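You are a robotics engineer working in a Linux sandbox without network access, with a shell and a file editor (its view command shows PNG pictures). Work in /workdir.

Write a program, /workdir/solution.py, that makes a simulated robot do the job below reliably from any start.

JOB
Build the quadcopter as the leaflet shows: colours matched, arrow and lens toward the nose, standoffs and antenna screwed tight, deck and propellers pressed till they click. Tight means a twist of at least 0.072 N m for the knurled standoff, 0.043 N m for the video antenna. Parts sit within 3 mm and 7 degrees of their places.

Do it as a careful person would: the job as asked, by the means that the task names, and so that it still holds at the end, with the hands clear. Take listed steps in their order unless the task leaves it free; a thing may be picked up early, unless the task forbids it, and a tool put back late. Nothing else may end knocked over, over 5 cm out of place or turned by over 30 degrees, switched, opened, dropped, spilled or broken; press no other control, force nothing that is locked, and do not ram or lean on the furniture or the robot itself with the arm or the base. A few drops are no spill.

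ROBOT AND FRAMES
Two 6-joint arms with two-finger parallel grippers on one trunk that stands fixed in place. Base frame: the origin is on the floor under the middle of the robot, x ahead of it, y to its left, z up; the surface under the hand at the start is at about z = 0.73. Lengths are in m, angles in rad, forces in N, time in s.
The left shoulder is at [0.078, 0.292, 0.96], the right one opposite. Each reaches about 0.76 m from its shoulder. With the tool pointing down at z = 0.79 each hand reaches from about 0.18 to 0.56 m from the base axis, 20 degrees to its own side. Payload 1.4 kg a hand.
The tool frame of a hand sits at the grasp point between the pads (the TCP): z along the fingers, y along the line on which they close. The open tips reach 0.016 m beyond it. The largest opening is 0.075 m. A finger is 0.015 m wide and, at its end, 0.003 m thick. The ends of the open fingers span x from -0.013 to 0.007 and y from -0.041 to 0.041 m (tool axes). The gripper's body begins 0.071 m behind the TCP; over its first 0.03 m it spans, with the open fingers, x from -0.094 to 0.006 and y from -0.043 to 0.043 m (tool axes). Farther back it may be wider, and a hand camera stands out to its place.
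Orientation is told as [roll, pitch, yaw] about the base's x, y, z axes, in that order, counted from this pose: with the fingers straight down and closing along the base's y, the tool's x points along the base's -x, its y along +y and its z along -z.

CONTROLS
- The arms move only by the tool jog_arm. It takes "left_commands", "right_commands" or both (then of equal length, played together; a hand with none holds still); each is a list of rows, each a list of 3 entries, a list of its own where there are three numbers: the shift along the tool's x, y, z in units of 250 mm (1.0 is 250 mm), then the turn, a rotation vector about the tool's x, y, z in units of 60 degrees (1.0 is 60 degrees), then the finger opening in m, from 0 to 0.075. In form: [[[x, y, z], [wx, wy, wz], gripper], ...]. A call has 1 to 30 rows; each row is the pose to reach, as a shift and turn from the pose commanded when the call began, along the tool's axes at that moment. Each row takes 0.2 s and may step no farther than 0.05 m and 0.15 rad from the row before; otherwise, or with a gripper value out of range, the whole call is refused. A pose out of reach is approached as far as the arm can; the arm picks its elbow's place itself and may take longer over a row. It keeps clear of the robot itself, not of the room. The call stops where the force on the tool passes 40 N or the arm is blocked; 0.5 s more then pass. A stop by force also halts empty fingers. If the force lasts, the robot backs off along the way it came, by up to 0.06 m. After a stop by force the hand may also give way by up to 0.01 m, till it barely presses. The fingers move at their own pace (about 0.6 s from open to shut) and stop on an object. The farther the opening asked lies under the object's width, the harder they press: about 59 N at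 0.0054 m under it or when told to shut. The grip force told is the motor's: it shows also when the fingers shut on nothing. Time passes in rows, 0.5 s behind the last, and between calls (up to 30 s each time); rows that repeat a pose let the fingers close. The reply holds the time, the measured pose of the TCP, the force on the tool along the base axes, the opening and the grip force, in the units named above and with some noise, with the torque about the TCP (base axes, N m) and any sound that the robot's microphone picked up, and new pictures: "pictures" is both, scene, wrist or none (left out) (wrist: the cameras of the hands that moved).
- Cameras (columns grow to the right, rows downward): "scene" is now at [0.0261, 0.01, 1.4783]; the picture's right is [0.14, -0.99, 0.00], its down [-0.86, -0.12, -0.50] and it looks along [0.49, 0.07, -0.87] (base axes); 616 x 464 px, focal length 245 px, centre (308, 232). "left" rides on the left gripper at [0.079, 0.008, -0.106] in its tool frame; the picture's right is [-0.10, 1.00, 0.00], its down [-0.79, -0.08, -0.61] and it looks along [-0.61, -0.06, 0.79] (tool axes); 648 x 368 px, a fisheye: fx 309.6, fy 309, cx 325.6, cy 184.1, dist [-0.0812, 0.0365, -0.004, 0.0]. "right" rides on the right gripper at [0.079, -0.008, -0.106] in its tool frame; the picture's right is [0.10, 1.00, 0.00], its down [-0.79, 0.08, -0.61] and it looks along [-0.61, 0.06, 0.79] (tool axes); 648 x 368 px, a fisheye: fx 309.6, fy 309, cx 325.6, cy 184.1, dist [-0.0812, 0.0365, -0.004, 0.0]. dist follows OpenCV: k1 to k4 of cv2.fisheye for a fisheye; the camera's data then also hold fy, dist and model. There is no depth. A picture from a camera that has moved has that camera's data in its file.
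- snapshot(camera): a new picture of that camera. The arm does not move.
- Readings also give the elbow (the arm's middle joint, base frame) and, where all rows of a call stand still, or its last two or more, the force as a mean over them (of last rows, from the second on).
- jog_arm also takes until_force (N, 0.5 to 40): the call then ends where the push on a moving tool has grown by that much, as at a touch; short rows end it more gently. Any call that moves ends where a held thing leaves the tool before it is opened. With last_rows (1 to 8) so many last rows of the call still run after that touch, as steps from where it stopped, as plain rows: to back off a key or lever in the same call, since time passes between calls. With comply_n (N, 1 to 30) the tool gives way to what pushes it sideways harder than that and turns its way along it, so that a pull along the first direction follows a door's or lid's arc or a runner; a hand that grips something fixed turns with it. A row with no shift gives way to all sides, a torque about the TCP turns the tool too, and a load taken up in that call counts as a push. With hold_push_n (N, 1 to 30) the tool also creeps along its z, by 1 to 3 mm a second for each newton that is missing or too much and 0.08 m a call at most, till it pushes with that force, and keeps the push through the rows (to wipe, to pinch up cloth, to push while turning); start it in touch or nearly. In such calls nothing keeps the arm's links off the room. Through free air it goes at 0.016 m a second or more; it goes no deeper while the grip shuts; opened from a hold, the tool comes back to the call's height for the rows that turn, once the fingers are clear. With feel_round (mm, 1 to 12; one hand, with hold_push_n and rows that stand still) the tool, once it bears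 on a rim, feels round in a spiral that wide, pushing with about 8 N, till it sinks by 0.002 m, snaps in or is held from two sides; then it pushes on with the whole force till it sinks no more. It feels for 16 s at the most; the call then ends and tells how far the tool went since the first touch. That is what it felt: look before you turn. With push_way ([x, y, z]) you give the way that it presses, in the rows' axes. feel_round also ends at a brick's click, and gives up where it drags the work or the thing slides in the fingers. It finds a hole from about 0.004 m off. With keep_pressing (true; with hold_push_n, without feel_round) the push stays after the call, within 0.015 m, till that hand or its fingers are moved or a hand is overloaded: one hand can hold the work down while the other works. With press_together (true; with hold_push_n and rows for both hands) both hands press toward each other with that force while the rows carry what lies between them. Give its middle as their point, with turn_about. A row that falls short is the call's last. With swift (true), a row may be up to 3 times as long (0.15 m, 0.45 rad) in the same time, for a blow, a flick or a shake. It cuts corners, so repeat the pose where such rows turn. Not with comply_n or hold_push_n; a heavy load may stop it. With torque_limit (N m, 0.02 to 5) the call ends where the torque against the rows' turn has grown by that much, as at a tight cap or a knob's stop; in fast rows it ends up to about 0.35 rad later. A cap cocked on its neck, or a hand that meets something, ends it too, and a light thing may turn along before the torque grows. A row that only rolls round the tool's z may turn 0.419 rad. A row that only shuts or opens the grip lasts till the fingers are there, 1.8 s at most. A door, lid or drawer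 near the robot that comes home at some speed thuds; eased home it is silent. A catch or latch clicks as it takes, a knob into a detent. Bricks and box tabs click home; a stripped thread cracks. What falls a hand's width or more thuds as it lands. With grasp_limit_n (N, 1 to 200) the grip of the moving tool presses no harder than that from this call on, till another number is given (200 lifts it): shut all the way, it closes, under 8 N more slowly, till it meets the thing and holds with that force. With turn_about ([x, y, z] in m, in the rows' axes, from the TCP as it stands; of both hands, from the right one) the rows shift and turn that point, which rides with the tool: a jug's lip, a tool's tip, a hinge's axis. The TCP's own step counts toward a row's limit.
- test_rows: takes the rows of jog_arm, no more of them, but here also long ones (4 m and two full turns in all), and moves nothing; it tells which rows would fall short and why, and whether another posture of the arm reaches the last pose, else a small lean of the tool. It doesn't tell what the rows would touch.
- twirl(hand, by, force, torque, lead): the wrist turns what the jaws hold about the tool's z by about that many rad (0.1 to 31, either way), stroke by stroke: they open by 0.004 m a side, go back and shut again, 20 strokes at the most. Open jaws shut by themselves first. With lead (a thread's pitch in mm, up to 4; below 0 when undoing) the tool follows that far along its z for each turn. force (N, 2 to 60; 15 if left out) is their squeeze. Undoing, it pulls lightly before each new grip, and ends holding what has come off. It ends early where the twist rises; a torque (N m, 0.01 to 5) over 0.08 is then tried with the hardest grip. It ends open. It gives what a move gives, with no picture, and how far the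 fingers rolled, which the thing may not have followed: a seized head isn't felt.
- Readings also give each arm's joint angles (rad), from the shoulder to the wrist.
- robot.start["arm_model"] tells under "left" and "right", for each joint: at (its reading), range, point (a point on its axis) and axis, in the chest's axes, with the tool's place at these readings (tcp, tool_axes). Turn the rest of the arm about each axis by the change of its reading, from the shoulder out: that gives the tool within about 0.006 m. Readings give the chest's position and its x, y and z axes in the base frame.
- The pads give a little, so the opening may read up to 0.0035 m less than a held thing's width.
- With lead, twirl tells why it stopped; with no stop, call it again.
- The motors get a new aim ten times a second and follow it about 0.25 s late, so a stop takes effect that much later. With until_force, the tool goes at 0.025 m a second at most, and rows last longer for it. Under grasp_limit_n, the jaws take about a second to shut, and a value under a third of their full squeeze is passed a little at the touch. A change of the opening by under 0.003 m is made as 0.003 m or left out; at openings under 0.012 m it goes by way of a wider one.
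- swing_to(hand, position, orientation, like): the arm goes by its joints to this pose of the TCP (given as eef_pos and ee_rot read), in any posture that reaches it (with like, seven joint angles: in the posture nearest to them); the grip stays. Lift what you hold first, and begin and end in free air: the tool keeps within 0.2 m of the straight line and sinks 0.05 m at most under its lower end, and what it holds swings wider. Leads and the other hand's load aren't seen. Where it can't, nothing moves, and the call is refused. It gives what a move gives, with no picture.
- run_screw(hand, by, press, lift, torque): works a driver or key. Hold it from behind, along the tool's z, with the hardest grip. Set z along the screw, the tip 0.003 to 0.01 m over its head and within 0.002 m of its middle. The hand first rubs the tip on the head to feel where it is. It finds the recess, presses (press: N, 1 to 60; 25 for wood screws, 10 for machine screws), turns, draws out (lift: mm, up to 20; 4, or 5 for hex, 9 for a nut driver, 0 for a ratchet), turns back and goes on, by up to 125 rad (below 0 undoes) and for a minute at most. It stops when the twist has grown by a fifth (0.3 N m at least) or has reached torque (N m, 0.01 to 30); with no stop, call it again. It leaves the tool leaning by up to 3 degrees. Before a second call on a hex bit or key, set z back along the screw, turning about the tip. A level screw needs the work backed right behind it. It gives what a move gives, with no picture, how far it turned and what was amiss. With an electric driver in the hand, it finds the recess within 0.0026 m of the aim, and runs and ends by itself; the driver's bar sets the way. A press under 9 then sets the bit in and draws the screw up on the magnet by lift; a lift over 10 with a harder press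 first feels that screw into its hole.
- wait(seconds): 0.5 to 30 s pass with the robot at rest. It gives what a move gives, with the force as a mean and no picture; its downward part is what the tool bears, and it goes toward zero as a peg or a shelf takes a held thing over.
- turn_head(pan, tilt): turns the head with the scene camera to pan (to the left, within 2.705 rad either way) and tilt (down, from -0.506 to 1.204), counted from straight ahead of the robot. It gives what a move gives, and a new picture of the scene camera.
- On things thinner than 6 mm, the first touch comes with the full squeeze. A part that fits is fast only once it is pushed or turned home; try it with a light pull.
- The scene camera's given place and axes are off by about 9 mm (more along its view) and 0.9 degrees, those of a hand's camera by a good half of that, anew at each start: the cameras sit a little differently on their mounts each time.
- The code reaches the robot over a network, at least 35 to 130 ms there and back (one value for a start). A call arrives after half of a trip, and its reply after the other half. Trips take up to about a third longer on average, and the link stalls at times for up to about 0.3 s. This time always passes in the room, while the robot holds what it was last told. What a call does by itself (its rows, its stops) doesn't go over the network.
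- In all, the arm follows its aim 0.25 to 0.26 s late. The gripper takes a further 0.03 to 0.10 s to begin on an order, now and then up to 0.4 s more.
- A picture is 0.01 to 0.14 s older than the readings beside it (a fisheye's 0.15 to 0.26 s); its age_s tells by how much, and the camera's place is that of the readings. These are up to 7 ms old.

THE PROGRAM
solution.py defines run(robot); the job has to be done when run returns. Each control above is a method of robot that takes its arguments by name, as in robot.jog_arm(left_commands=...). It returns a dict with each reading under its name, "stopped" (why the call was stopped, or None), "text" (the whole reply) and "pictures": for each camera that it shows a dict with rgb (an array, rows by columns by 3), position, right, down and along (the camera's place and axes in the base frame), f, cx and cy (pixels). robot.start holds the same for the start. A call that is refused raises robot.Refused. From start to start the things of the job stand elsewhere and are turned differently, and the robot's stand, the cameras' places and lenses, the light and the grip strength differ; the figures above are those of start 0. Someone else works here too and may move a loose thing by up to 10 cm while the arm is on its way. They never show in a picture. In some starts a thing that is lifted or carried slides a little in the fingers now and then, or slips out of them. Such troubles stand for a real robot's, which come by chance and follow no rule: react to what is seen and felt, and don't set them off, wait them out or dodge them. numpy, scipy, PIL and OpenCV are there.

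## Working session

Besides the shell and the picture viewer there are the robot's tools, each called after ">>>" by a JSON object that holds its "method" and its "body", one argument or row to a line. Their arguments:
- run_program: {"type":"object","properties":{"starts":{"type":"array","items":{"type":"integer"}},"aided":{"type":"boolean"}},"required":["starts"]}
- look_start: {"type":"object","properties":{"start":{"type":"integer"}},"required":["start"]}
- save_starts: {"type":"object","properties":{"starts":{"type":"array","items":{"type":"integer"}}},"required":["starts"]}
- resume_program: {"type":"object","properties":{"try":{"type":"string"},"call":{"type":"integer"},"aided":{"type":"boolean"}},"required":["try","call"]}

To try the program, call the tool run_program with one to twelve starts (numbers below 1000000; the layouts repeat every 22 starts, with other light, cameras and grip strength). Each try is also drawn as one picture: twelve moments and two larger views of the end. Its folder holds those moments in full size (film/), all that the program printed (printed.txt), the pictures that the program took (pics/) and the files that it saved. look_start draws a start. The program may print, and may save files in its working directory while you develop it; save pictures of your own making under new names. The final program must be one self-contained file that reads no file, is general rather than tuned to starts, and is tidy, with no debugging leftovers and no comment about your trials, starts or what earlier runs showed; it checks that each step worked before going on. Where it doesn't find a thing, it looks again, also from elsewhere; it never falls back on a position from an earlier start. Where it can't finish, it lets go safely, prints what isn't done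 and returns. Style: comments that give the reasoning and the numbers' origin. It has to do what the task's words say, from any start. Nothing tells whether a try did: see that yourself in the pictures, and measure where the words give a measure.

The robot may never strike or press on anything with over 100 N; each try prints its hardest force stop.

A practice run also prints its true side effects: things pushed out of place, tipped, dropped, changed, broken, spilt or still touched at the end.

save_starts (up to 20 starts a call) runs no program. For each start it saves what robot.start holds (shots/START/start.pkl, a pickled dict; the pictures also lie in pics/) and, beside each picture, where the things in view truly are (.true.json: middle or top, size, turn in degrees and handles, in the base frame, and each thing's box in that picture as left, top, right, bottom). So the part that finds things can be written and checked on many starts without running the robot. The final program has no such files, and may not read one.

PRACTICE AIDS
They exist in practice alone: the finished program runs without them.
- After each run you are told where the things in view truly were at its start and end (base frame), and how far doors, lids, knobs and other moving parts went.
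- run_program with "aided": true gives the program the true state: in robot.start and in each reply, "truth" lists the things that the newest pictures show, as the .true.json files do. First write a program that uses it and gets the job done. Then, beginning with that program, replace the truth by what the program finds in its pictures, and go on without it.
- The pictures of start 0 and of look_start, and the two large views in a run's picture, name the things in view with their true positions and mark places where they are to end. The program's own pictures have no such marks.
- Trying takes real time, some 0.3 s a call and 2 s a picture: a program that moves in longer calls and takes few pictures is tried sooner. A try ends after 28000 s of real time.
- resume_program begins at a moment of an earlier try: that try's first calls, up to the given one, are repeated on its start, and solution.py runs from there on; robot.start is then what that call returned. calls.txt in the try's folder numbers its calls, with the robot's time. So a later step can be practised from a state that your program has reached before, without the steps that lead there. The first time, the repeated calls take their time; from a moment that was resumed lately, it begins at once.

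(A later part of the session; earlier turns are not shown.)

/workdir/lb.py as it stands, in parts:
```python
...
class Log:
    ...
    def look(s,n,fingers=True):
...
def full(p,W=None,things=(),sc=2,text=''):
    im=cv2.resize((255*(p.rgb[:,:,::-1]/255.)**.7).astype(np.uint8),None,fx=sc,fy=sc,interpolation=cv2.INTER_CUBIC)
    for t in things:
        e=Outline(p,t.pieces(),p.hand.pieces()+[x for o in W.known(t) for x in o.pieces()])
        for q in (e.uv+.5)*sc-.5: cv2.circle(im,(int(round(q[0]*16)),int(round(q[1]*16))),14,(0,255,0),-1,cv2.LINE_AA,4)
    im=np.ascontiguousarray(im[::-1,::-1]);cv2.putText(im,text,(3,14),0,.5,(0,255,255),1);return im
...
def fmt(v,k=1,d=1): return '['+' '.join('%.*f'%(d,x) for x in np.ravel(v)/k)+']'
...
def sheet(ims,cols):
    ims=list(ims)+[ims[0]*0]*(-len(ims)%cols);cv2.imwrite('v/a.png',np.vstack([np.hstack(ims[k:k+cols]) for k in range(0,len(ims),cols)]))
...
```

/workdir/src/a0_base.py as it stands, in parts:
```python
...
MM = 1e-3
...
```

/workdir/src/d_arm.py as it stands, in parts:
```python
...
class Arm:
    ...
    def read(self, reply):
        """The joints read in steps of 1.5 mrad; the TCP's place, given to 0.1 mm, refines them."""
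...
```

```bash
cd /workdir; grep -n "STOP\|OUT OF\|SOUND" runs/019_start*/log.txt | grep -v "snap" | cut -c10-170 | head -30; grep -c "snap" runs/019_start*/log.txt; echo; ./lq 019_68 398 425 130; echo; ./lq 019_68 575 630 130 | grep -v pushed | head -60
```

```text
start66/log.txt:231:288 552   STOP stopped in row 8 (left hand): the torque grew by the amount asked; the commanded pose is now the measured one
start66/log.txt:326:411 819   STOP stopped in row 7 (left hand): the torque grew by the amount asked; the commanded pose is now the measured one
start66/log.txt:411:523 1064   STOP stopped in row 8 (left hand): the torque grew by the amount asked; the commanded pose is now the measured one
start66/log.txt:496:641 1310   STOP stopped in row 5 (left hand): the torque grew by the amount asked; the commanded pose is now the measured one
start66/log.txt:703:858 1738   STOP stopped in row 2 (left hand): the torque grew by the amount asked; the commanded pose is now the measured one
start68/log.txt:237:287 529   STOP stopped in row 8 (left hand): the torque grew by the amount asked; the commanded pose is now the measured one
start68/log.txt:323:405 785   STOP stopped in row 5 (left hand): the torque grew by the amount asked; the commanded pose is now the measured one
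start68/log.txt:434:544 1072   STOP stopped in row 7 (left hand): the torque grew by the amount asked; the commanded pose is now the measured one
start68/log.txt:613:737 1474   STOP stopped in row 5 (left hand): the torque grew by the amount asked; the commanded pose is now the measured one
start68/log.txt:794:899 1795   STOP stopped in row 2 (right hand): the torque grew by the amount asked; the commanded pose is now the measured one
start68/log.txt:865:972 1935   OUT OF REACH
start71/log.txt:280:332 630   STOP stopped in row 6 (right hand): the torque grew by the amount asked; the commanded pose is now the measured one
start71/log.txt:366:447 879   STOP stopped in row 5 (right hand): the torque grew by the amount asked; the commanded pose is now the measured one
start71/log.txt:452:558 1114   STOP stopped in row 3 (left hand): the torque grew by the amount asked; the commanded pose is now the measured one
start71/log.txt:540:677 1367   STOP stopped in row 5 (right hand): the torque grew by the amount asked; the commanded pose is now the measured one
start71/log.txt:768:882 1756   STOP stopped in row 2 (left hand): the torque grew by the amount asked; the commanded pose is now the measured one
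start85/log.txt:230:278 549   STOP stopped in row 10 (left hand): the torque grew by the amount asked; the commanded pose is now the measured one
start85/log.txt:322:402 798   STOP stopped in row 10 (left hand): the torque grew by the amount asked; the commanded pose is now the measured one
start85/log.txt:414:515 1038   STOP stopped in row 6 (left hand): the torque grew by the amount asked; the commanded pose is now the measured one
start85/log.txt:513:642 1305   STOP stopped in row 4 (left hand): the torque grew by the amount asked; the commanded pose is now the measured one
start85/log.txt:617:725 1454   STOP stopped in row 9 (right hand): the held thing left the tool; the commanded pose is now the measured one
start91/log.txt:248:300 581   STOP stopped in row 5 (right hand): the torque grew by the amount asked; the commanded pose is now the measured one
start91/log.txt:399:460 906   STOP stopped in row 11 (right hand): the torque grew by the amount asked; the commanded pose is now the measured one
start91/log.txt:504:586 1162   STOP stopped in row 6 (left hand): the torque grew by the amount asked; the commanded pose is now the measured one
start91/log.txt:598:697 1408   STOP stopped in row 7 (right hand): the torque grew by the amount asked; the commanded pose is now the measured one
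start91/log.txt:929:1013 2034   STOP stopped in row 2 (left hand): the torque grew by the amount asked; the commanded pose is now the measured one
start91/log.txt:971:1059 2111   STOP stopped in row 3 (right hand): the held thing left the tool; the commanded pose is now the measured one
runs/019_start66/log.txt:4
runs/019_start68/log.txt:5
runs/019_start71/log.txt:5
runs/019_start85/log.txt:0
runs/019_start91/log.txt:5

402 fit frame q0.61 n875 [-0.3 -0.3 -0.3][0.2 -0.1 0.1]
402 frame at [391.6 57.9 730.1] -0.0
404 leant 10 F [0.8 -0.5 12.4] moved [-1.3 -0.2 -2.4]
405 STOP stopped in row 5 (left hand): the torque grew by the amount asked; the commanded pose is now the measured one
405 pushed 10 F [1.2 -0.5 1.5] M [-0.03 -0.06 0.04] miss [-0.3 -0.9 -0.6][-0.2 0.1 21.7] gap 10.5 turned 25.5
408 STEP standoff cpu 98
408 plan standoff [460 -403 736] right lean 45 cost 15.8 to None [280 -100 730] pad [-3.3 -3.3 27.0] w 12
412 fit standoff q0.05 n64 [0.0 0.0 0.0][0.0 0.0 0.0]
412 fit standoff q0.17 n80 [0.0 0.0 0.0][0.0 0.0 0.0]
412 TROUBLE the standoff isn't where it was
412 STEP standoff cpu 100
413 look_at [460 -403 736]
422 missing []
422 plan standoff [400 -380 736] right lean 0 cost 19.9 to None [367 -95 736] pad [3.3 -3.3 16.7] w 12
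424 fit standoff q0.75 n70 [0.2 -1.2 0.1][0.1 0.0 -0.0]

575 gripped, gap 10.9 of 12.0
579 fit standoff q0.48 n55 [0.0 0.0 0.0][0.0 0.0 0.0]
579 fit standoff q0.48 n55 [0.0 0.0 0.0][0.0 0.0 0.0]
579 fit standoff q0.47 n60 [0.0 0.0 0.0][0.0 0.0 0.0]
579 fit standoff q0.54 n74 [-1.7 0.4 3.3][-0.3 -11.3 0.4]
579 fit standoff q0.34 n55 [0.0 0.0 0.0][0.0 0.0 0.0]
579 fit standoff q0.37 n77 [0.0 0.0 0.0][0.0 0.0 0.0]
579 fit standoff q0.36 n67 [0.0 0.0 0.0][0.0 0.0 0.0]
579 fit standoff q0.34 n64 [0.0 0.0 0.0][0.0 0.0 0.0]
582 descended 1 [1.1 2.4 29.9] F [-3.5 -6.5 29.3]
587 fit standoff q0.21 n76 [0.0 0.0 0.0][0.0 0.0 0.0]
587 fit standoff q0.29 n94 [0.0 0.0 0.0][0.0 0.0 0.0]
587 TROUBLE the standoff isn't where it was
587 STEP standoff cpu 117
588 look_at [431 342 778]
597 missing []
597 plan standoff [430 339 748] left lean 0 cost 2.7 to 0 [415 82 754] pad [1.1 1.1 30.3] w 12
599 fit standoff q0.71 n59 [-0.5 0.9 -0.3][-0.0 -0.0 5.8]
602 descended 1 [-0.5 0.6 -4.1] F [0.1 1.0 0.0]
603 gripped, gap 10.5 of 12.0
607 fit standoff q0.59 n59 [1.2 -0.0 0.3][0.0 -1.1 -0.1]
607 fit frame q0.68 n833 [2.5 -0.2 -0.0][-0.1 0.1 -0.1]
607 off seat [-1.3 0.5 26.2][0.4 -1.0 -0.3]
610 at [0.6 -0.9 5.6] F [-1.6 -0.1 2.5]
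611 at [0.5 -1.3 5.3] F [-2.3 1.4 3.9]
611 lowered False
614 at [1.5 -0.1 5.3] F [-1.3 0.7 2.8]
615 at [0.9 -1.2 5.3] F [-1.7 0.8 3.9]
615 lowered False
617 fit standoff q0.54 n61 [0.0 0.0 0.0][0.0 0.0 0.0]
617 fit standoff q0.54 n62 [-0.7 0.0 0.5][-0.0 -1.3 0.0]
617 fit standoff q0.37 n56 [0.0 0.0 0.0][0.0 0.0 0.0]
617 fit standoff q0.58 n61 [-7.8 0.1 0.7][-0.3 -17.5 0.0]
617 fit standoff q0.48 n61 [0.0 0.0 0.0][0.0 0.0 0.0]
617 fit standoff q0.35 n67 [0.0 0.0 0.0][0.0 0.0 0.0]
617 fit standoff q0.44 n64 [0.0 0.0 0.0][0.0 0.0 0.0]
617 fit standoff q0.53 n64 [-12.2 0.8 3.4][-0.8 -23.8 -0.2]
617 fit frame q0.68 n857 SHIFT [-1.1 -1.4 -0.8][0.0 0.1 0.1]
617 off seat [-0.3 -1.3 14.4][-0.4 -0.7 -0.1]
619 at [0.2 -0.7 5.0] F [1.0 -0.4 3.9]
620 at [0.4 -0.6 4.9] F [-0.7 0.7 3.8]
620 lowered True
624 fit frame q0.70 n677 [0.5 1.3 -0.2][-0.2 0.1 -0.0]
624 frame at [391.5 56.9 730.3] -0.1
624 fit standoff q0.20 n54 [0.0 0.0 0.0][0.0 0.0 0.0]
624 fit standoff q0.19 n54 [0.0 0.0 0.0][0.0 0.0 0.0]
624 TROUBLE the standoff isn't where it was
624 STEP standoff cpu 123
624 look_at [416 80 777]
```

```bash
cd /workdir; ./lq 019_68 970 1035 150;  echo; ./lq 019_71 135 175 130
```

```text
970 at [-0.6 0.3 2.2] F [0.9 -0.8 -0.3]
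971 at [0.3 -0.0 0.5] F [-1.8 0.5 3.0]
971 lowered True
972 OUT OF REACH
972 leant 11 F [-1.0 0.7 10.4] moved [-2.6 0.5 -3.6]
977 fit red arm q0.52 n171 SHIFT [-2.3 -5.5 -0.0][-0.4 0.0 0.9]
977 fit red arm q0.52 n172 SHIFT [-2.3 -5.6 -0.0][-0.4 0.0 0.8]
977 frame at [389.4 57.2 730.5] 0.5
977 fit red propeller q0.18 n193 [0.0 0.0 0.0][0.0 0.0 0.0]
977 fit red propeller q0.19 n195 [0.0 0.0 0.0][0.0 0.0 0.0]
977 TROUBLE the red propeller isn't where it was
977 STEP red propeller cpu 186
978 look_at [296 -25 777]
989 sits False [3.9 -8.0 -0.9][-0.5 -1.6 -77.5]
989 missing []
989 plan red propeller [297 -28 779] right lean 7 cost 4.0 to 1 [293 -20 771] pad [0.0 0.0 9.3] w 13
992 fit red propeller q0.81 n170 [-1.1 0.5 -1.6][-0.5 -0.1 -0.0]
994 descended 1 [1.3 1.3 0.9] F [0.4 -0.4 1.4]
995 gripped, gap 13.3 of 13.1
998 fit red propeller q0.70 n165 [0.9 -0.1 -0.1][-0.5 0.1 0.9]
998 fit red arm q0.63 n128 SHIFT [3.5 -5.6 -0.5][-0.3 -0.0 -2.0]
998 off seat [-3.3 10.0 31.8][0.4 0.4 -3.0]
1000 at [0.1 0.5 4.1] F [0.8 -1.2 0.4]
1001 at [-0.1 0.7 1.8] F [-0.7 -0.1 3.2]
1001 lowered True
1002 leant 11 F [-1.0 -0.5 11.0] moved [-1.2 0.1 -2.7]
1003 leant 19 F [0.1 -0.6 19.2] moved [0.1 -0.6 -1.5]
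1004 SOUND snap
1004 leant 27 F [-0.2 -0.7 24.5] moved [-0.9 -0.7 -2.3]
1007 STEP red propeller cpu 192
1007 plan red propeller [320 373 739] left lean 7 cost 3.5 to 0 [481 146 770] pad [-0.0 -0.0 9.3] w 13
1011 fit red propeller q0.86 n141 [0.2 0.5 0.2][-0.1 -0.0 0.0]
1016 descended 3 [-21.4 11.5 1.6] F [-3.4 3.9 8.1]
1018 TROUBLE the fingers missed the red propeller
1018 STEP red propeller cpu 194
1019 look_at [320 373 739]
1025 missing []
1025 plan red propeller [322 371 739] left lean 7 cost 4.2 to 0 [481 146 770] pad [0.0 0.0 9.3] w 13
1027 fit red propeller q0.90 n167 [-0.3 -0.1 -0.1][0.0 0.1 0.1]
1030 descended 1 [-7.0 -0.6 -2.0] F [-0.9 0.8 1.9]
1031 gripped, gap 13.3 of 13.1
1035 fit red propeller q0.52 n153 [0.0 0.0 0.0][0.0 0.0 0.0]
1035 fit red propeller q0.52 n152 [-0.0 0.1 -2.3][-0.3 0.1 0.3]
1035 fit red propeller q0.52 n143 [2.7 0.2 -0.2][0.2 19.9 0.2]
1035 fit red propeller q0.34 n110 [0.0 0.0 0.0][0.0 0.0 0.0]
1035 fit red propeller q0.39 n146 [0.0 0.0 0.0][0.0 0.0 0.0]
1035 fit red propeller q0.41 n72 [0.0 0.0 0.0][0.0 0.0 0.0]
1035 fit red propeller q0.33 n141 [0.0 0.0 0.0][0.0 0.0 0.0]
1035 fit red propeller q0.47 n44 [0.0 0.0 0.0][0.0 0.0 0.0]
1035 fit red arm q0.69 n155 [1.0 0.3 0.2][0.2 0.0 -0.5]
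1035 off seat [-3.9 1.4 26.1][0.4 0.9 -0.5]

135 gripped, gap 27.9 of 27.4
138 fit blue arm q0.58 n202 [-0.5 0.1 -0.4][0.8 -0.1 -0.7]
138 fit frame q0.57 n297 [-0.4 1.5 -0.8][-0.1 -0.2 -0.0]
138 off seat [-2.0 -0.1 38.5][0.3 -0.6 0.4]
140 at [-1.0 0.1 15.4] F [-0.3 0.2 1.2]
143 at [-0.3 0.4 14.1] F [-0.8 0.2 1.9]
144 at [-0.3 1.0 9.7] F [-0.5 0.1 0.7]
145 at [-0.7 1.6 1.0] F [1.4 0.4 2.5]
145 lowered True
149 fit frame q0.59 n382 [-0.8 0.1 -0.4][-0.1 -0.2 0.0]
149 frame at [381.3 -11.0 730.2] -170.2
149 fit blue arm q0.57 n247 SHIFT [-3.4 -5.3 0.1][0.7 -0.2 2.3]
149 sits False [0.5 4.3 1.4][0.1 0.3 -2.4]
149 TROUBLE the blue arm doesn't sit right
149 STEP blue arm cpu 63
150 plan blue arm [444 -51 755] right lean 15 cost 3.1 to 0 [381 -11 730] pad [62.8 0.0 20.6] w 16
154 fit blue arm q0.68 n246 SHIFT [-0.3 -5.0 -2.7][-0.2 2.6 -2.5]
156 descended 1 [0.6 0.7 1.1] F [-2.0 -0.4 0.6]
157 gripped, gap 15.2 of 15.9
160 fit blue arm q0.82 n208 SHIFT [8.5 0.2 -20.4][-2.4 14.6 -0.5]
160 fit frame q0.68 n475 [1.0 0.8 0.2][-0.1 0.1 -0.1]
160 off seat [-1.9 -1.9 57.6][9.8 10.9 -0.4]
162 at [-0.8 -0.9 12.0] F [-0.4 -1.3 -0.2]
163 at [-0.4 -0.9 1.0] F [0.5 -0.4 2.1]
163 lowered True
167 fit frame q0.76 n427 [-0.0 -1.1 -0.0][0.0 -0.1 -0.0]
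167 frame at [380.9 -10.7 730.1] -170.0
167 fit blue arm q0.80 n241 [0.2 -0.1 0.4][-0.6 -0.3 0.2]
167 sits True [-0.2 -0.5 0.4][0.1 0.0 -0.2]
167 fit blue arm q0.81 n268 [-0.2 -0.1 -0.1][-0.0 -0.1 0.3]
167 STEP blue arm cpu 67
167 plan blue arm [500 143 748] left lean 7 cost 3.2 to 0 [381 -11 730] pad [62.8 0.0 20.6] w 16
170 fit blue arm q0.89 n236 [-0.8 -0.8 0.0][0.1 0.2 -0.0]
172 descended 1 [-0.7 -0.4 -1.4] F [-2.6 1.5 0.2]
173 gripped, gap 14.7 of 15.9
```

```bash
cd /workdir; ./lq 019_68 545 575 150 | grep -v "^5.. fit"; cat > e2.py <<'EOF'
exec(open('lb.py').read())
L=Log('019_68');ims=[]
def dump(L,a,b,h):
  for n in range(a,b):
    c=L.C[n];r=c[2]
    if c[0]=='snapshot': continue
    print(n,c[0][:4],{k[:4]:(v if not k.endswith('commands') else (len(v),fmt(np.array(v[-1][0])*250),v[-1][2])) for k,v in c[1].items()},fmt(r[h+'_eef_pos'],MM),fmt(np.delete(r[h+'_joint angles'],2),1,2),'gap %.1f'%(r[h+'_finger_gap']/MM),r[h+'_ft_force'],r.get('stopped') or '')
dump(L,576,586,'left');dump(L,970,976,'left');dump(L,1007,1019,'left');dump(L,1026,1031,'left')
print(L.C[972][2]['text'][:400])
for n in (579,587):
    W,h,p=L.look(n);ims.append(full(p,W,[h.held] if h.held else [],2)[100:736,300:1000])
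sheet(ims,2)
EOF
./py e2.py
```

```text
547 STEP standoff cpu 112
547 plan standoff [649 -377 736] right lean 30 cost 24.6 to None [367 -95 736] pad [-3.3 -3.9 18.0] w 36
554 descended 1 [-1.8 1.1 -1.9] F [-0.6 -0.5 0.8]
555 gripped, gap 35.0 of 36.0
562 descended 1 [-3.8 -0.9 2.2] F [-0.7 -0.2 3.9]
567 plan standoff [346 -100 736] left lean 37 cost 13.8 to None [430 340 730] pad [-3.3 -3.3 14.1] w 12
574 descended 1 [-0.3 -1.0 -1.9] F [0.2 0.3 1.3]
575 gripped, gap 10.9 of 12.0
576 jog_ {'left': (4, '[32.0 3.4 -42.5]', 0.0)} [348.5 -107.9 790.6] [1.22 1.01 1.33 0.71 2.18 -1.63] gap 10.9 [0.5, -2.2, -1.0] 
577 jog_ {'left': (28, '[191.6 -419.2 107.9]', 0.0)} [435.1 358.9 793.5] [-0.44 0.71 1.78 0.82 0.65 -1.83] gap 10.9 [0.3, 1.0, 0.7] 
578 wait {'seco': 0.5} [435.1 358.9 793.4] [-0.44 0.71 1.78 0.82 0.65 -1.83] gap 10.9 [1.2, -0.2, 1.5] 
580 jog_ {'left': (4, '[29.7 -1.5 21.9]', 0.0)} [438.3 360.8 783.4] [-0.43 0.74 1.77 0.79 0.67 -1.79] gap 10.9 [-0.4, -3.6, 19.1] 
581 jog_ {'left': (8, '[5.7 0.2 2.9]', 0.0)} [438.0 361.2 782.1] [-0.43 0.74 1.77 0.79 0.67 -1.79] gap 10.9 [-2.5, -5.0, 22.4] 
582 jog_ {'left': (10, '[11.7 -0.9 7.7]', 0.0)} [437.9 361.3 779.8] [-0.43 0.75 1.76 0.79 0.68 -1.79] gap 10.9 [-3.5, -6.5, 29.3] 
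583 jog_ {'left': (2, '[-26.7 6.7 -22.1]', 0.0)} [438.3 360.8 782.7] [-0.43 0.74 1.76 0.79 0.68 -1.78] gap 10.9 [1.2, -2.2, 10.9] 
584 jog_ {'left': (1, '[0.0 0.0 0.0]', 0.0172)} [437.6 360.2 782.9] [-0.43 0.74 1.76 0.79 0.68 -1.79] gap 16.7 [-1.2, -3.9, 9.5] 
585 jog_ {'left': (4, '[-42.6 3.0 -33.0]', 0.0172)} [434.6 361.4 813.4] [-0.44 0.66 1.76 0.88 0.68 -1.80] gap 16.7 [0.8, -0.4, -1.5] 
970 jog_ {'left': (5, '[-5.7 -3.2 10.2]', 0.0)} [303.2 -44.3 798.6] [1.17 0.59 1.94 0.43 1.89 -1.95] gap 13.3 [0.9, -0.8, -0.3] 
971 jog_ {'left': (3, '[-2.6 -0.5 6.1]', 0.0)} [304.0 -44.6 796.8] [1.17 0.60 1.94 0.42 1.89 -1.95] gap 13.3 [-1.8, 0.5, 3.0] 
972 jog_ {'left': (5, '[-35.9 -28.1 21.7]', 0.0)} [301.3 -44.2 793.2] [1.17 0.61 1.94 0.41 1.88 -1.94] gap 13.3 [-1.0, 0.7, 10.4] 
973 jog_ {'left': (4, '[3.7 0.7 -2.5]', 0.0)} [302.5 -43.4 793.4] [1.17 0.61 1.94 0.41 1.88 -1.94] gap 13.3 [-0.7, 1.3, 7.9] 
974 jog_ {'left': (1, '[0.0 0.0 0.0]', 0.018300000000000004)} [301.3 -44.2 791.6] [1.17 0.61 1.94 0.41 1.87 -1.94] gap 18.0 [0.5, 0.0, 8.2] 
975 jog_ {'left': (4, '[15.9 3.3 -43.3]', 0.018300000000000004)} [287.1 -33.1 804.1] [1.16 0.56 1.91 0.59 1.78 -1.96] gap 18.4 [-0.5, -1.2, -1.1] 
1007 jog_ {'righ': (4, '[-11.7 1.6 -48.0]', 0.018300000000000004)} [309.3 438.0 988.8] [-0.43 0.20 1.58 1.35 1.72 0.05] gap 18.0 [0.5, 0.1, 0.9] 
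1008 jog_ {'righ': (16, '[157.2 -244.1 -184.1]', 0.018300000000000004)} [309.1 438.0 988.4] [-0.43 0.20 1.58 1.35 1.72 0.05] gap 18.0 [0.8, 0.5, 0.2] 
1009 jog_ {'left': (14, '[23.6 -62.2 192.9]', 0.0291)} [313.0 401.0 793.2] [-0.38 0.55 1.96 0.79 1.65 0.30] gap 29.2 [0.6, -0.2, 0.5] 
1010 wait {'seco': 0.5} [313.0 401.0 793.2] [-0.38 0.55 1.96 0.79 1.65 0.30] gap 29.2 [0.9, 0.2, -0.1] 
1012 jog_ {'left': (4, '[-2.3 1.6 28.3]', 0.0291)} [308.5 403.7 765.1] [-0.39 0.62 1.98 0.70 1.66 0.29] gap 29.2 [-0.1, -0.3, -0.6] 
1013 jog_ {'left': (11, '[-3.7 -1.6 -6.4]', 0.0291)} [309.2 403.5 765.1] [-0.39 0.62 1.98 0.70 1.66 0.29] gap 29.2 [1.5, 0.7, -1.1] 
1014 jog_ {'left': (11, '[5.3 -29.3 22.4]', 0.0291)} [313.0 391.8 753.1] [-0.38 0.62 2.03 0.62 1.60 0.29] gap 28.6 [-1.0, 3.8, 7.7] 
1015 jog_ {'left': (7, '[-0.4 0.0 4.0]', 0.0291)} [309.7 389.9 750.8] [-0.38 0.63 2.04 0.62 1.59 0.29] gap 28.6 [-1.7, 4.1, 9.9] 
1016 jog_ {'left': (8, '[-5.1 -1.5 2.4]', 0.0291)} [308.4 389.6 748.3] [-0.38 0.64 2.04 0.61 1.59 0.29] gap 28.6 [-3.4, 3.9, 8.1] 
1017 jog_ {'left': (1, '[0.0 0.0 0.0]', 0.0)} [316.2 382.1 744.3] [-0.37 0.65 2.03 0.59 1.56 0.30] gap 0.0 [-1.2, 1.0, 4.4] 
1018 jog_ {'left': (1, '[0.0 0.0 0.0]', 0.0201)} [312.1 387.2 745.0] [-0.38 0.65 2.03 0.60 1.58 0.29] gap 19.7 [-2.0, 3.3, 6.3] 
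1026 jog_ {'left': (12, '[9.4 1.3 117.6]', 0.0291)} [325.4 375.3 792.7] [-0.29 0.30 2.27 0.41 1.57 0.05] gap 28.9 [0.6, 0.2, 1.0] 
1028 jog_ {'left': (3, '[4.6 -0.9 27.4]', 0.0291)} [325.4 375.1 764.5] [-0.28 0.40 2.29 0.30 1.57 0.05] gap 28.9 [-0.2, 0.5, 0.9] 
1029 jog_ {'left': (3, '[-10.4 -0.7 -5.9]', 0.0291)} [327.2 375.3 765.0] [-0.29 0.40 2.29 0.29 1.56 0.05] gap 28.9 [0.8, 0.3, -1.6] 
1030 jog_ {'left': (6, '[14.7 1.3 22.3]', 0.0291)} [324.2 373.7 747.1] [-0.28 0.45 2.31 0.22 1.57 0.06] gap 28.9 [-0.9, 0.8, 1.9] 
clock: 1934.8
left_eef_pos: [0.3013, -0.0442, 0.7932]
left_ee_rot: [0.062, 0.347, -3.07]
left_ft_force: [-1.0, 0.7, 10.4]
left_wrist_torque: [-0.13, -0.05, -0.04]
left_finger_gap: 0.0133
left_finger_force: 51.4
left_joint angles: [1.173, 0.606, 0.0, 1.944, 0.414, 1.876, -1.936]
left_elbow: [0.1261, 0.143, 1.1771]
left hand out of reach, approached as far as the arm can: row 4 (row 4: the arm would
```

View /workdir/v/a.png

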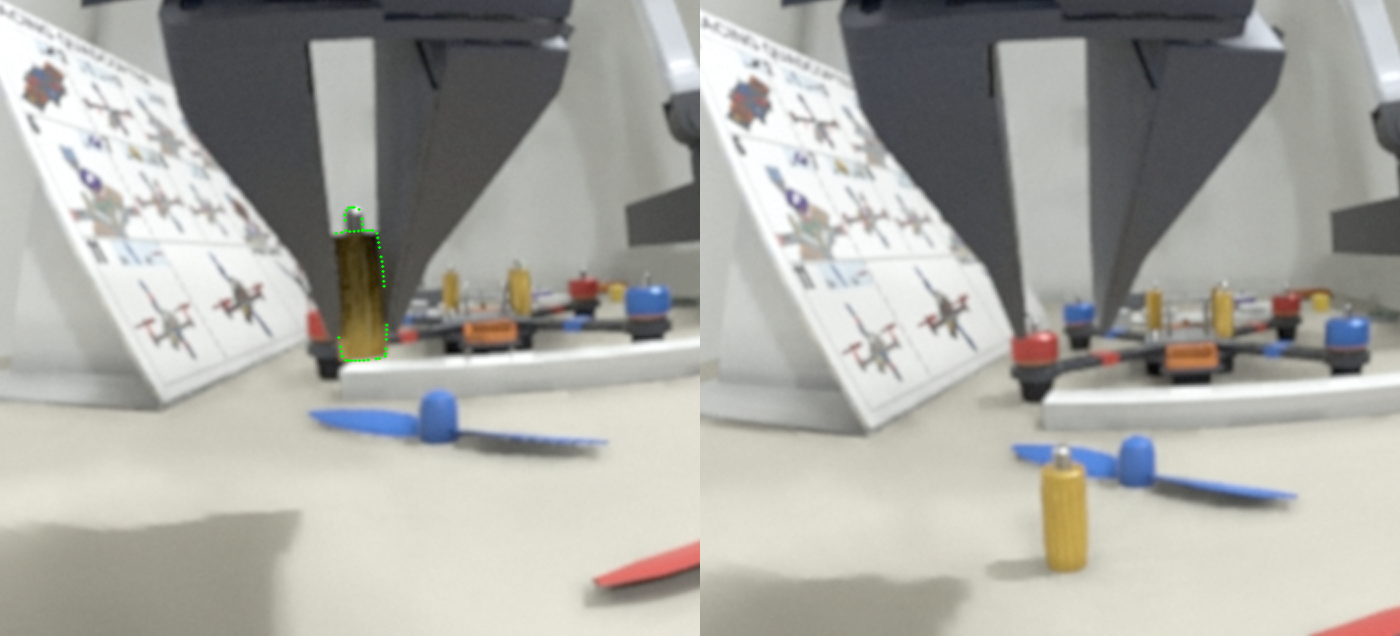

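```bash
cd /workdir; cat src/h_ground.py src/i_grips.py
```

```text
# ---------------------------------------------------------------------------
# Room for the hands. The table is a map of heights, so a hand that clears it at
# the bottom of its way also clears it all the way straight down and up.
# ---------------------------------------------------------------------------

def hand_skin():
    """Points on the hand with the side of their finger (or 0) and their distance from the tips, sparser with that."""
    body = [box(-94, 7, -44, 44, -101, -61, ""), rod(-44, 0, 30, -140, -101, ""), box(0, 70, -12, 12, -123, -107, ""),
            turned(box(-16, 16, -25, 25, -16, 16, ""), rot_y(-38 * DEG), (84, 0, -113))]
    random, found = np.random.default_rng(0), []
    for side, solids in ((1, finger_solids(1)), (-1, finger_solids(-1)), (0, body)):
        shape = Shape([(points, "finger") for points, _ in solids])
        faces = np.vstack([points[ConvexHull(points).simplices] for points, _ in solids]) * MM
        points = np.vstack([shape.corners, shape.points, *(random.dirichlet(np.ones(3), 60) @ faces)])
        while len(points):
            away = norm(points[0] - (0, 0, 0.016))
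            found.append((*points[0], side, away))
            points = points[np.linalg.norm(points - points[0], axis=1) > 0.0017 + 0.11 * away]
    return np.array(found)


SKIN = hand_skin()
CLEARANCES = np.array([0.8, 1.6, 2.6, 4, 6, 9, 13, 18, 24]) * MM
CRAMPED = np.array([np.inf, 7, 3.5, 1.6, 0.7, 0.25, 0])  # the cost of passing only so many of these clearances


def disc(radius):
    x = np.arange(-int(radius), int(radius) + 1)
    return (np.hypot(x, x[:, None]) <= radius).astype(np.uint8)


class Ground:
    """Heights over the table in tenths of a mm, on cells of 1 mm."""

    def __init__(self, pieces, low, high):
        self.low = np.array(low, float)
        self.top = np.zeros(np.rint((high - self.low) / MM).astype(int), np.uint16)
        self.wide = None
        for shape, T in pieces:
            corners = apply(T, shape.corners)[:, :2]
            a, b = self.cells(corners.min(axis=0)), np.add(self.cells(corners.max(axis=0)), 1)
            x, y = np.meshgrid(*[self.low[k] + np.arange(a[k], b[k]) * MM for k in (0, 1)], indexing="ij")
            self.fill((slice(a[0], b[0]), slice(a[1], b[1])), heights(shape, T, x, y)[0])

    def cells(self, points):
        return tuple(np.clip(((points[..., k] - float(self.low[k])) * 1000 + 0.5).astype(np.int32), 0, self.top.shape[k] - 1) for k in (0, 1))

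    def fill(self, where, z):
        self.top[where] = np.maximum(self.top[where], (z - TABLE) * 1e4)

    def wall_in(self, table):
        """A wall may stand 15 mm from the table's right edge, and other furniture a little beyond its left one."""
        half = SHAPES["table"].high[1]
        self.fill(np.s_[:, :self.cells(table - half - 0.012)[1]], 2.0)
        self.fill(np.s_[:, self.cells(table + half + 0.13)[1]:], TABLE + 0.15)

    def widen(self):
        """The map widened by each clearance, and raised by a part of it."""
        layers, top, done = [], self.top, 0
        for r in CLEARANCES / MM:
            top = cv2.dilate(self.top, disc(r + 0.3)) if r < 5 else cv2.dilate(top, disc(r - done))
            layers.append(top + (top > 0) * np.uint16(4 * r))
            done = r
        self.wide = np.array(layers).ravel()
        self.widest = cv2.dilate(self.top, np.ones((2 * int(BALLS[0] / MM) + 13,) * 2, np.uint8))

    def passes(self, points, away):
        """How many clearances each set of points passes. Points far from the fingertips, whose place is
        less sure, begin at a wider one."""
        if self.wide is None:
            self.widen()
        i, j = self.cells(points)
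        index = i * self.top.shape[1] + j + (np.digitize(away, (0.022, 0.045, 0.075)) * self.top.size).astype(np.int32)
        z = (points[..., 2] - TABLE) * 1e4
        passed, left = np.zeros(len(points), int), np.arange(len(points))
        for k in range(len(CRAMPED) - 1, 0, -1):
            clear = (self.wide.take(index[left] + (k - 1) * self.top.size) <= z[left]).all(axis=1)
            passed[left[clear]], left = k, left[~clear]
        return passed

    def cramp(self, poses, gaps):
        """The cost of the hand's lack of room at each pose."""
        cost = np.zeros(len(poses))
        for k in range(0, len(poses), 500):
            T, gap = poses[k:k + 500].astype(np.float32), np.broadcast_to(gaps, len(poses))[k:k + 500]
            points = np.c_[SKIN[:, :3], np.ones(len(SKIN)), SKIN[:, 3]].astype(np.float32) @ np.concatenate(
                [T[:, :3].transpose(0, 2, 1), (T[:, :3, 1] * gap[:, None] / 2)[:, None].astype(np.float32)], axis=1)
            points[..., 2] -= 0.03 * np.maximum(SKIN[:, 4] - 0.01, 0)
            lowest = points[..., 2].min(axis=1) - TABLE
            cost[k:k + 500] = np.inf
            above = np.flatnonzero(lowest > 0)
            cost[k + above] = CRAMPED[self.passes(points[above], SKIN[:, 4])] + 0.8 * np.exp(-lowest[above] / 0.0015)
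        return cost

    def bars(self, balls):
        """Whether the links and motors of each arm come too near."""
        if self.wide is None:
            self.widen()
        return (self.widest[self.cells(balls[..., 4:12, :])] > (balls[..., 4:12, 2] - BALLS[0] - TABLE) * 1e4).any(axis=-1)

    def room(self, reserved=None, table=None):
        """From each cell to the nearest that isn't bare, or is within 10 mm of the reserved points or the table's rim."""
        taken = np.zeros(self.top.shape, np.uint8)
        if table is not None:
            half = SHAPES["table"].high
            (x0, y0), (x1, y1) = self.cells(table - half), self.cells(table + half)
            taken[:] = 1
            taken[x0:x1, y0:y1] = 0
        if reserved is not None:
            taken[self.cells(reserved)] = 1
        return cv2.distanceTransform(((self.top == 0) & (cv2.dilate(taken, disc(10)) == 0)).astype(np.uint8), cv2.DIST_L2, 3) * MM


def joint_bounds(q):
    """The elbow is kept from straightening and folding, and the fourth joint from where it sticks."""
    low, high = JOINT_LOW + 0 * q, JOINT_HIGH + 0 * q
    low[..., 2], high[..., 2], high[..., 3] = 0.42, 2.54, np.clip(1.34 + 0.3 * (q[..., 2] - 0.8), 1.34, 1.46)
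    return low, high


def strain(hand, q, gap, spare=0.04):
    """The costs of postures near the joints' ends or the robot's body, infinite where they leave less than spare (rad)."""
    low, high = joint_bounds(q)
    margin = np.minimum(q - low, high - q) - spare
    cost, i = np.full(len(q), np.inf), np.flatnonzero(margin.min(axis=1) > 0)
    apart = hand.arm.clearance(q[i], np.broadcast_to(gap, len(q))[i]) - 0.008 - spare / 10 - hand.arm.wary
    cost[i] = 1.5 * (np.maximum(1 - margin[i] / 0.25, 0) ** 2).sum(axis=1) + np.where(apart < 0, np.inf, 1.5 * np.maximum(1 - apart / 0.03, 0) ** 2)
    return cost


def between_arms(balls, others):
    """The room between two arms."""
    return (distances(balls[..., 7:, :], others[..., 4:, :]) - BALLS[7:, None] - BALLS[4:]).min(axis=(-1, -2))


# ---------------------------------------------------------------------------
# The ways to hold each thing, and the ways it can lie.
# ---------------------------------------------------------------------------

def across_y(width, x0, x1, z0, z1):
    """Two faces for the pads: the pose of a rectangle midway between them, its size, and their distance (mm)."""
    return [(pose(None, np.array([(x0 + x1) / 2, 0, (z0 + z1) / 2]) * MM), (x1 - x0, z1 - z0), width)]


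def spun(pinches, turn, x=0):
    return [(pose(rot_z(turn), (x * MM, 0, 0)) @ T, size, width) for T, size, width in pinches]


def across_x(*numbers):
    return spun(across_y(*numbers), np.pi / 2)


def all_round(width, z0, z1, x=0):
    return [pinch for k in range(8) for pinch in spun(across_y(width, -1.5, 1.5, z0, z1), k * np.pi / 8, x)]


def square(width, z0, z1):
    return across_y(width, -width / 2, width / 2, z0, z1) + across_x(width, -width / 2, width / 2, z0, z1)


PINCHES = {
    "frame": across_x(64, -34, 34, BED - 3, BED) + across_x(29, 47, 73, BED, BED + 9) + across_x(33, -65, -43, BED, BED + 8),
    "clamp plate": square(58, 0, 3) + [pinch for a in DIAGONALS for pinch in spun(across_y(28.6, 11.5, 14.5, 3, 25.5), a - np.pi / 4)]
    + [pinch for a in DIAGONALS[:2] for pinch in spun(across_y(39.4, -1.5, 1.5, 3, 25.5), a)],
    "standoff": all_round(12, 0, 30) + [(pose(rot_x(np.pi / 2), (0, 0, 18 * MM)), (7, 7), 36)],
    "power board": square(36, 0, 8.8),
    "flight controller": square(36, 0, 11.5),
    "receiver": across_y(16, -13, 13, 0, 19) + across_x(26, -8, 8, 0, 19),
    "nose camera": across_x(22, -11, 11, 0, 22.4),
    "antenna": all_round(15, 55.8, 70.8),
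    "deck": across_x(37.6, -34, 34, 3, 12.6) + across_y(68, -18, 18, 3, 12.6),
    "battery": across_x(30, -28, 28, 1.6, 25.7) + across_y(60, -13, 13, 1.6, 25.7),
}
for _colour in ("red", "blue"):
    PINCHES[_colour + " arm"] = across_y(15.9, 42, 71, BED, BED + 5.2) + all_round(27.4, 24, 37, MOTOR)
    PINCHES[_colour + " propeller"] = all_round(13.1, 0, 12)
PAD_MIDDLE = np.array([-0.0015, 0, 0.010])  # of the circle that fits into the end of a pad
SPARE = 0.0035  # between an open finger and the thing
# What is screwed is held from straight above, with the fingertips at this height (mm): on a standoff, over the plate's pins.
SCREWED = {"standoff": 24.3, "antenna": 58}


@lru_cache(None)
def centre_of_mass(shape):
    return np.average(shape.middles, axis=0, weights=[ConvexHull(points).volume for points, _ in shape.solids])


@lru_cache(None)
def grips(kind):
    """The tool's poses in the thing's axes, the widths, and the costs. A grip is the better the more
    of the pads it uses, against turning too, and the nearer it is to the middle of the weight."""
    x, z = (v.ravel() for v in np.meshgrid(np.arange(-25, 6, 1.0), np.arange(-8.5, 16, 1.0)))
    pad = np.c_[x, 0 * x, z][x > -7.4 - 0.736 * (16 - z)] * MM - PAD_MIDDLE
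    leans = np.array([rot_y(k * 7.5 * DEG) @ DOWN @ flip for k in range(48) for flip in (np.eye(3), rot_z(np.pi))])
    weight, found, known = centre_of_mass(SHAPES[kind]), [], {}
    for T, size, width in PINCHES[kind]:
        if size not in known:
            half = np.array(size) / 2
            u = np.linspace(-1, 1, 2 * int(min(half[0] / 4, 3)) + 3) * (half[0] - 2) if half[0] > 4 else (-4.6, -3.3, 0, 3.3, 4.6)
            v = np.linspace(-half[1] + min(6.3, half[1] * 4), half[1] + 4.8, 5 + int(half[1] / 2))
            spots = np.array([(a, 0, b) for a in u for b in v]) * MM
            on = (pad @ leans.transpose(0, 2, 1))[:, None] + spots[:, None]
            inside = (np.abs(on[..., ::2]) < half * MM).all(axis=-1)
            area = inside.sum(axis=-1)
            # On a narrow face the pad needn't reach beyond the middle.
            i, j = np.nonzero((area >= 12) & ((half[0] > 4) | (np.outer(leans[:, 0, 2], spots[:, 0]) < -0.3 * np.abs(spots[:, 0]) + 1e-9)))
            on, inside, area = on[i, j], inside[i, j, :, None], area[i, j]
            middle = (on * inside).sum(axis=1) / area[:, None]
            lever_arm = np.sqrt((((on - middle[:, None]) * inside) ** 2).sum(axis=(1, 2)) / area)
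            known[size] = pose(leans[i], spots[j] - leans[i] @ PAD_MIDDLE), middle, 25 / area + 0.003 / lever_arm
        poses, middle, cost = known[size]
        off = np.linalg.norm(apply(T, middle) - weight, axis=1)
        found.append((T @ poses, np.full(len(cost), width * MM), cost + off / 0.04 + (size[0] < 8 and width > 20) * 3))
    if kind in SCREWED:
        poses = pose(rot_z(np.arange(24) * 15 * DEG) @ DOWN, (0, 0, (SCREWED[kind] + 16) * MM))
        found.append((poses, np.full(24, PINCHES[kind][0][2] * MM), np.full(24, 2.0)))
    return [np.concatenate(column) for column in zip(*found)]


@lru_cache(None)
def rests(kind):
    """The turns in which the thing lies stably, the most upright first: on those faces of its hull that its weight is over."""
    shape = SHAPES[kind]
    hull, weight = ConvexHull(shape.corners), centre_of_mass(shape)
    normals, offsets = hull.equations[:, :3], hull.equations[:, 3]
    feet = weight - normals * (normals @ weight + offsets)[:, None]
    stable = (feet @ normals.T + offsets).max(axis=1) < 1e-6
    areas = np.linalg.norm(np.cross(*np.diff(shape.corners[hull.simplices], axis=1).transpose(1, 0, 2)), axis=1)
    areas = (normals @ normals.T > 0.9995) @ areas
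    downs = []
    for i in np.argsort(-areas):
        if stable[i] and areas[i] > areas.max() / 8 and all((spins(kind) @ normals[i] @ down).max() < np.cos(20 * DEG) for down in downs):
            downs.append(normals[i])
    return [swing(down, -UP) if down[2] < 0.999 else rot_x(np.pi) for down in sorted(downs, key=lambda down: down[2])]
```

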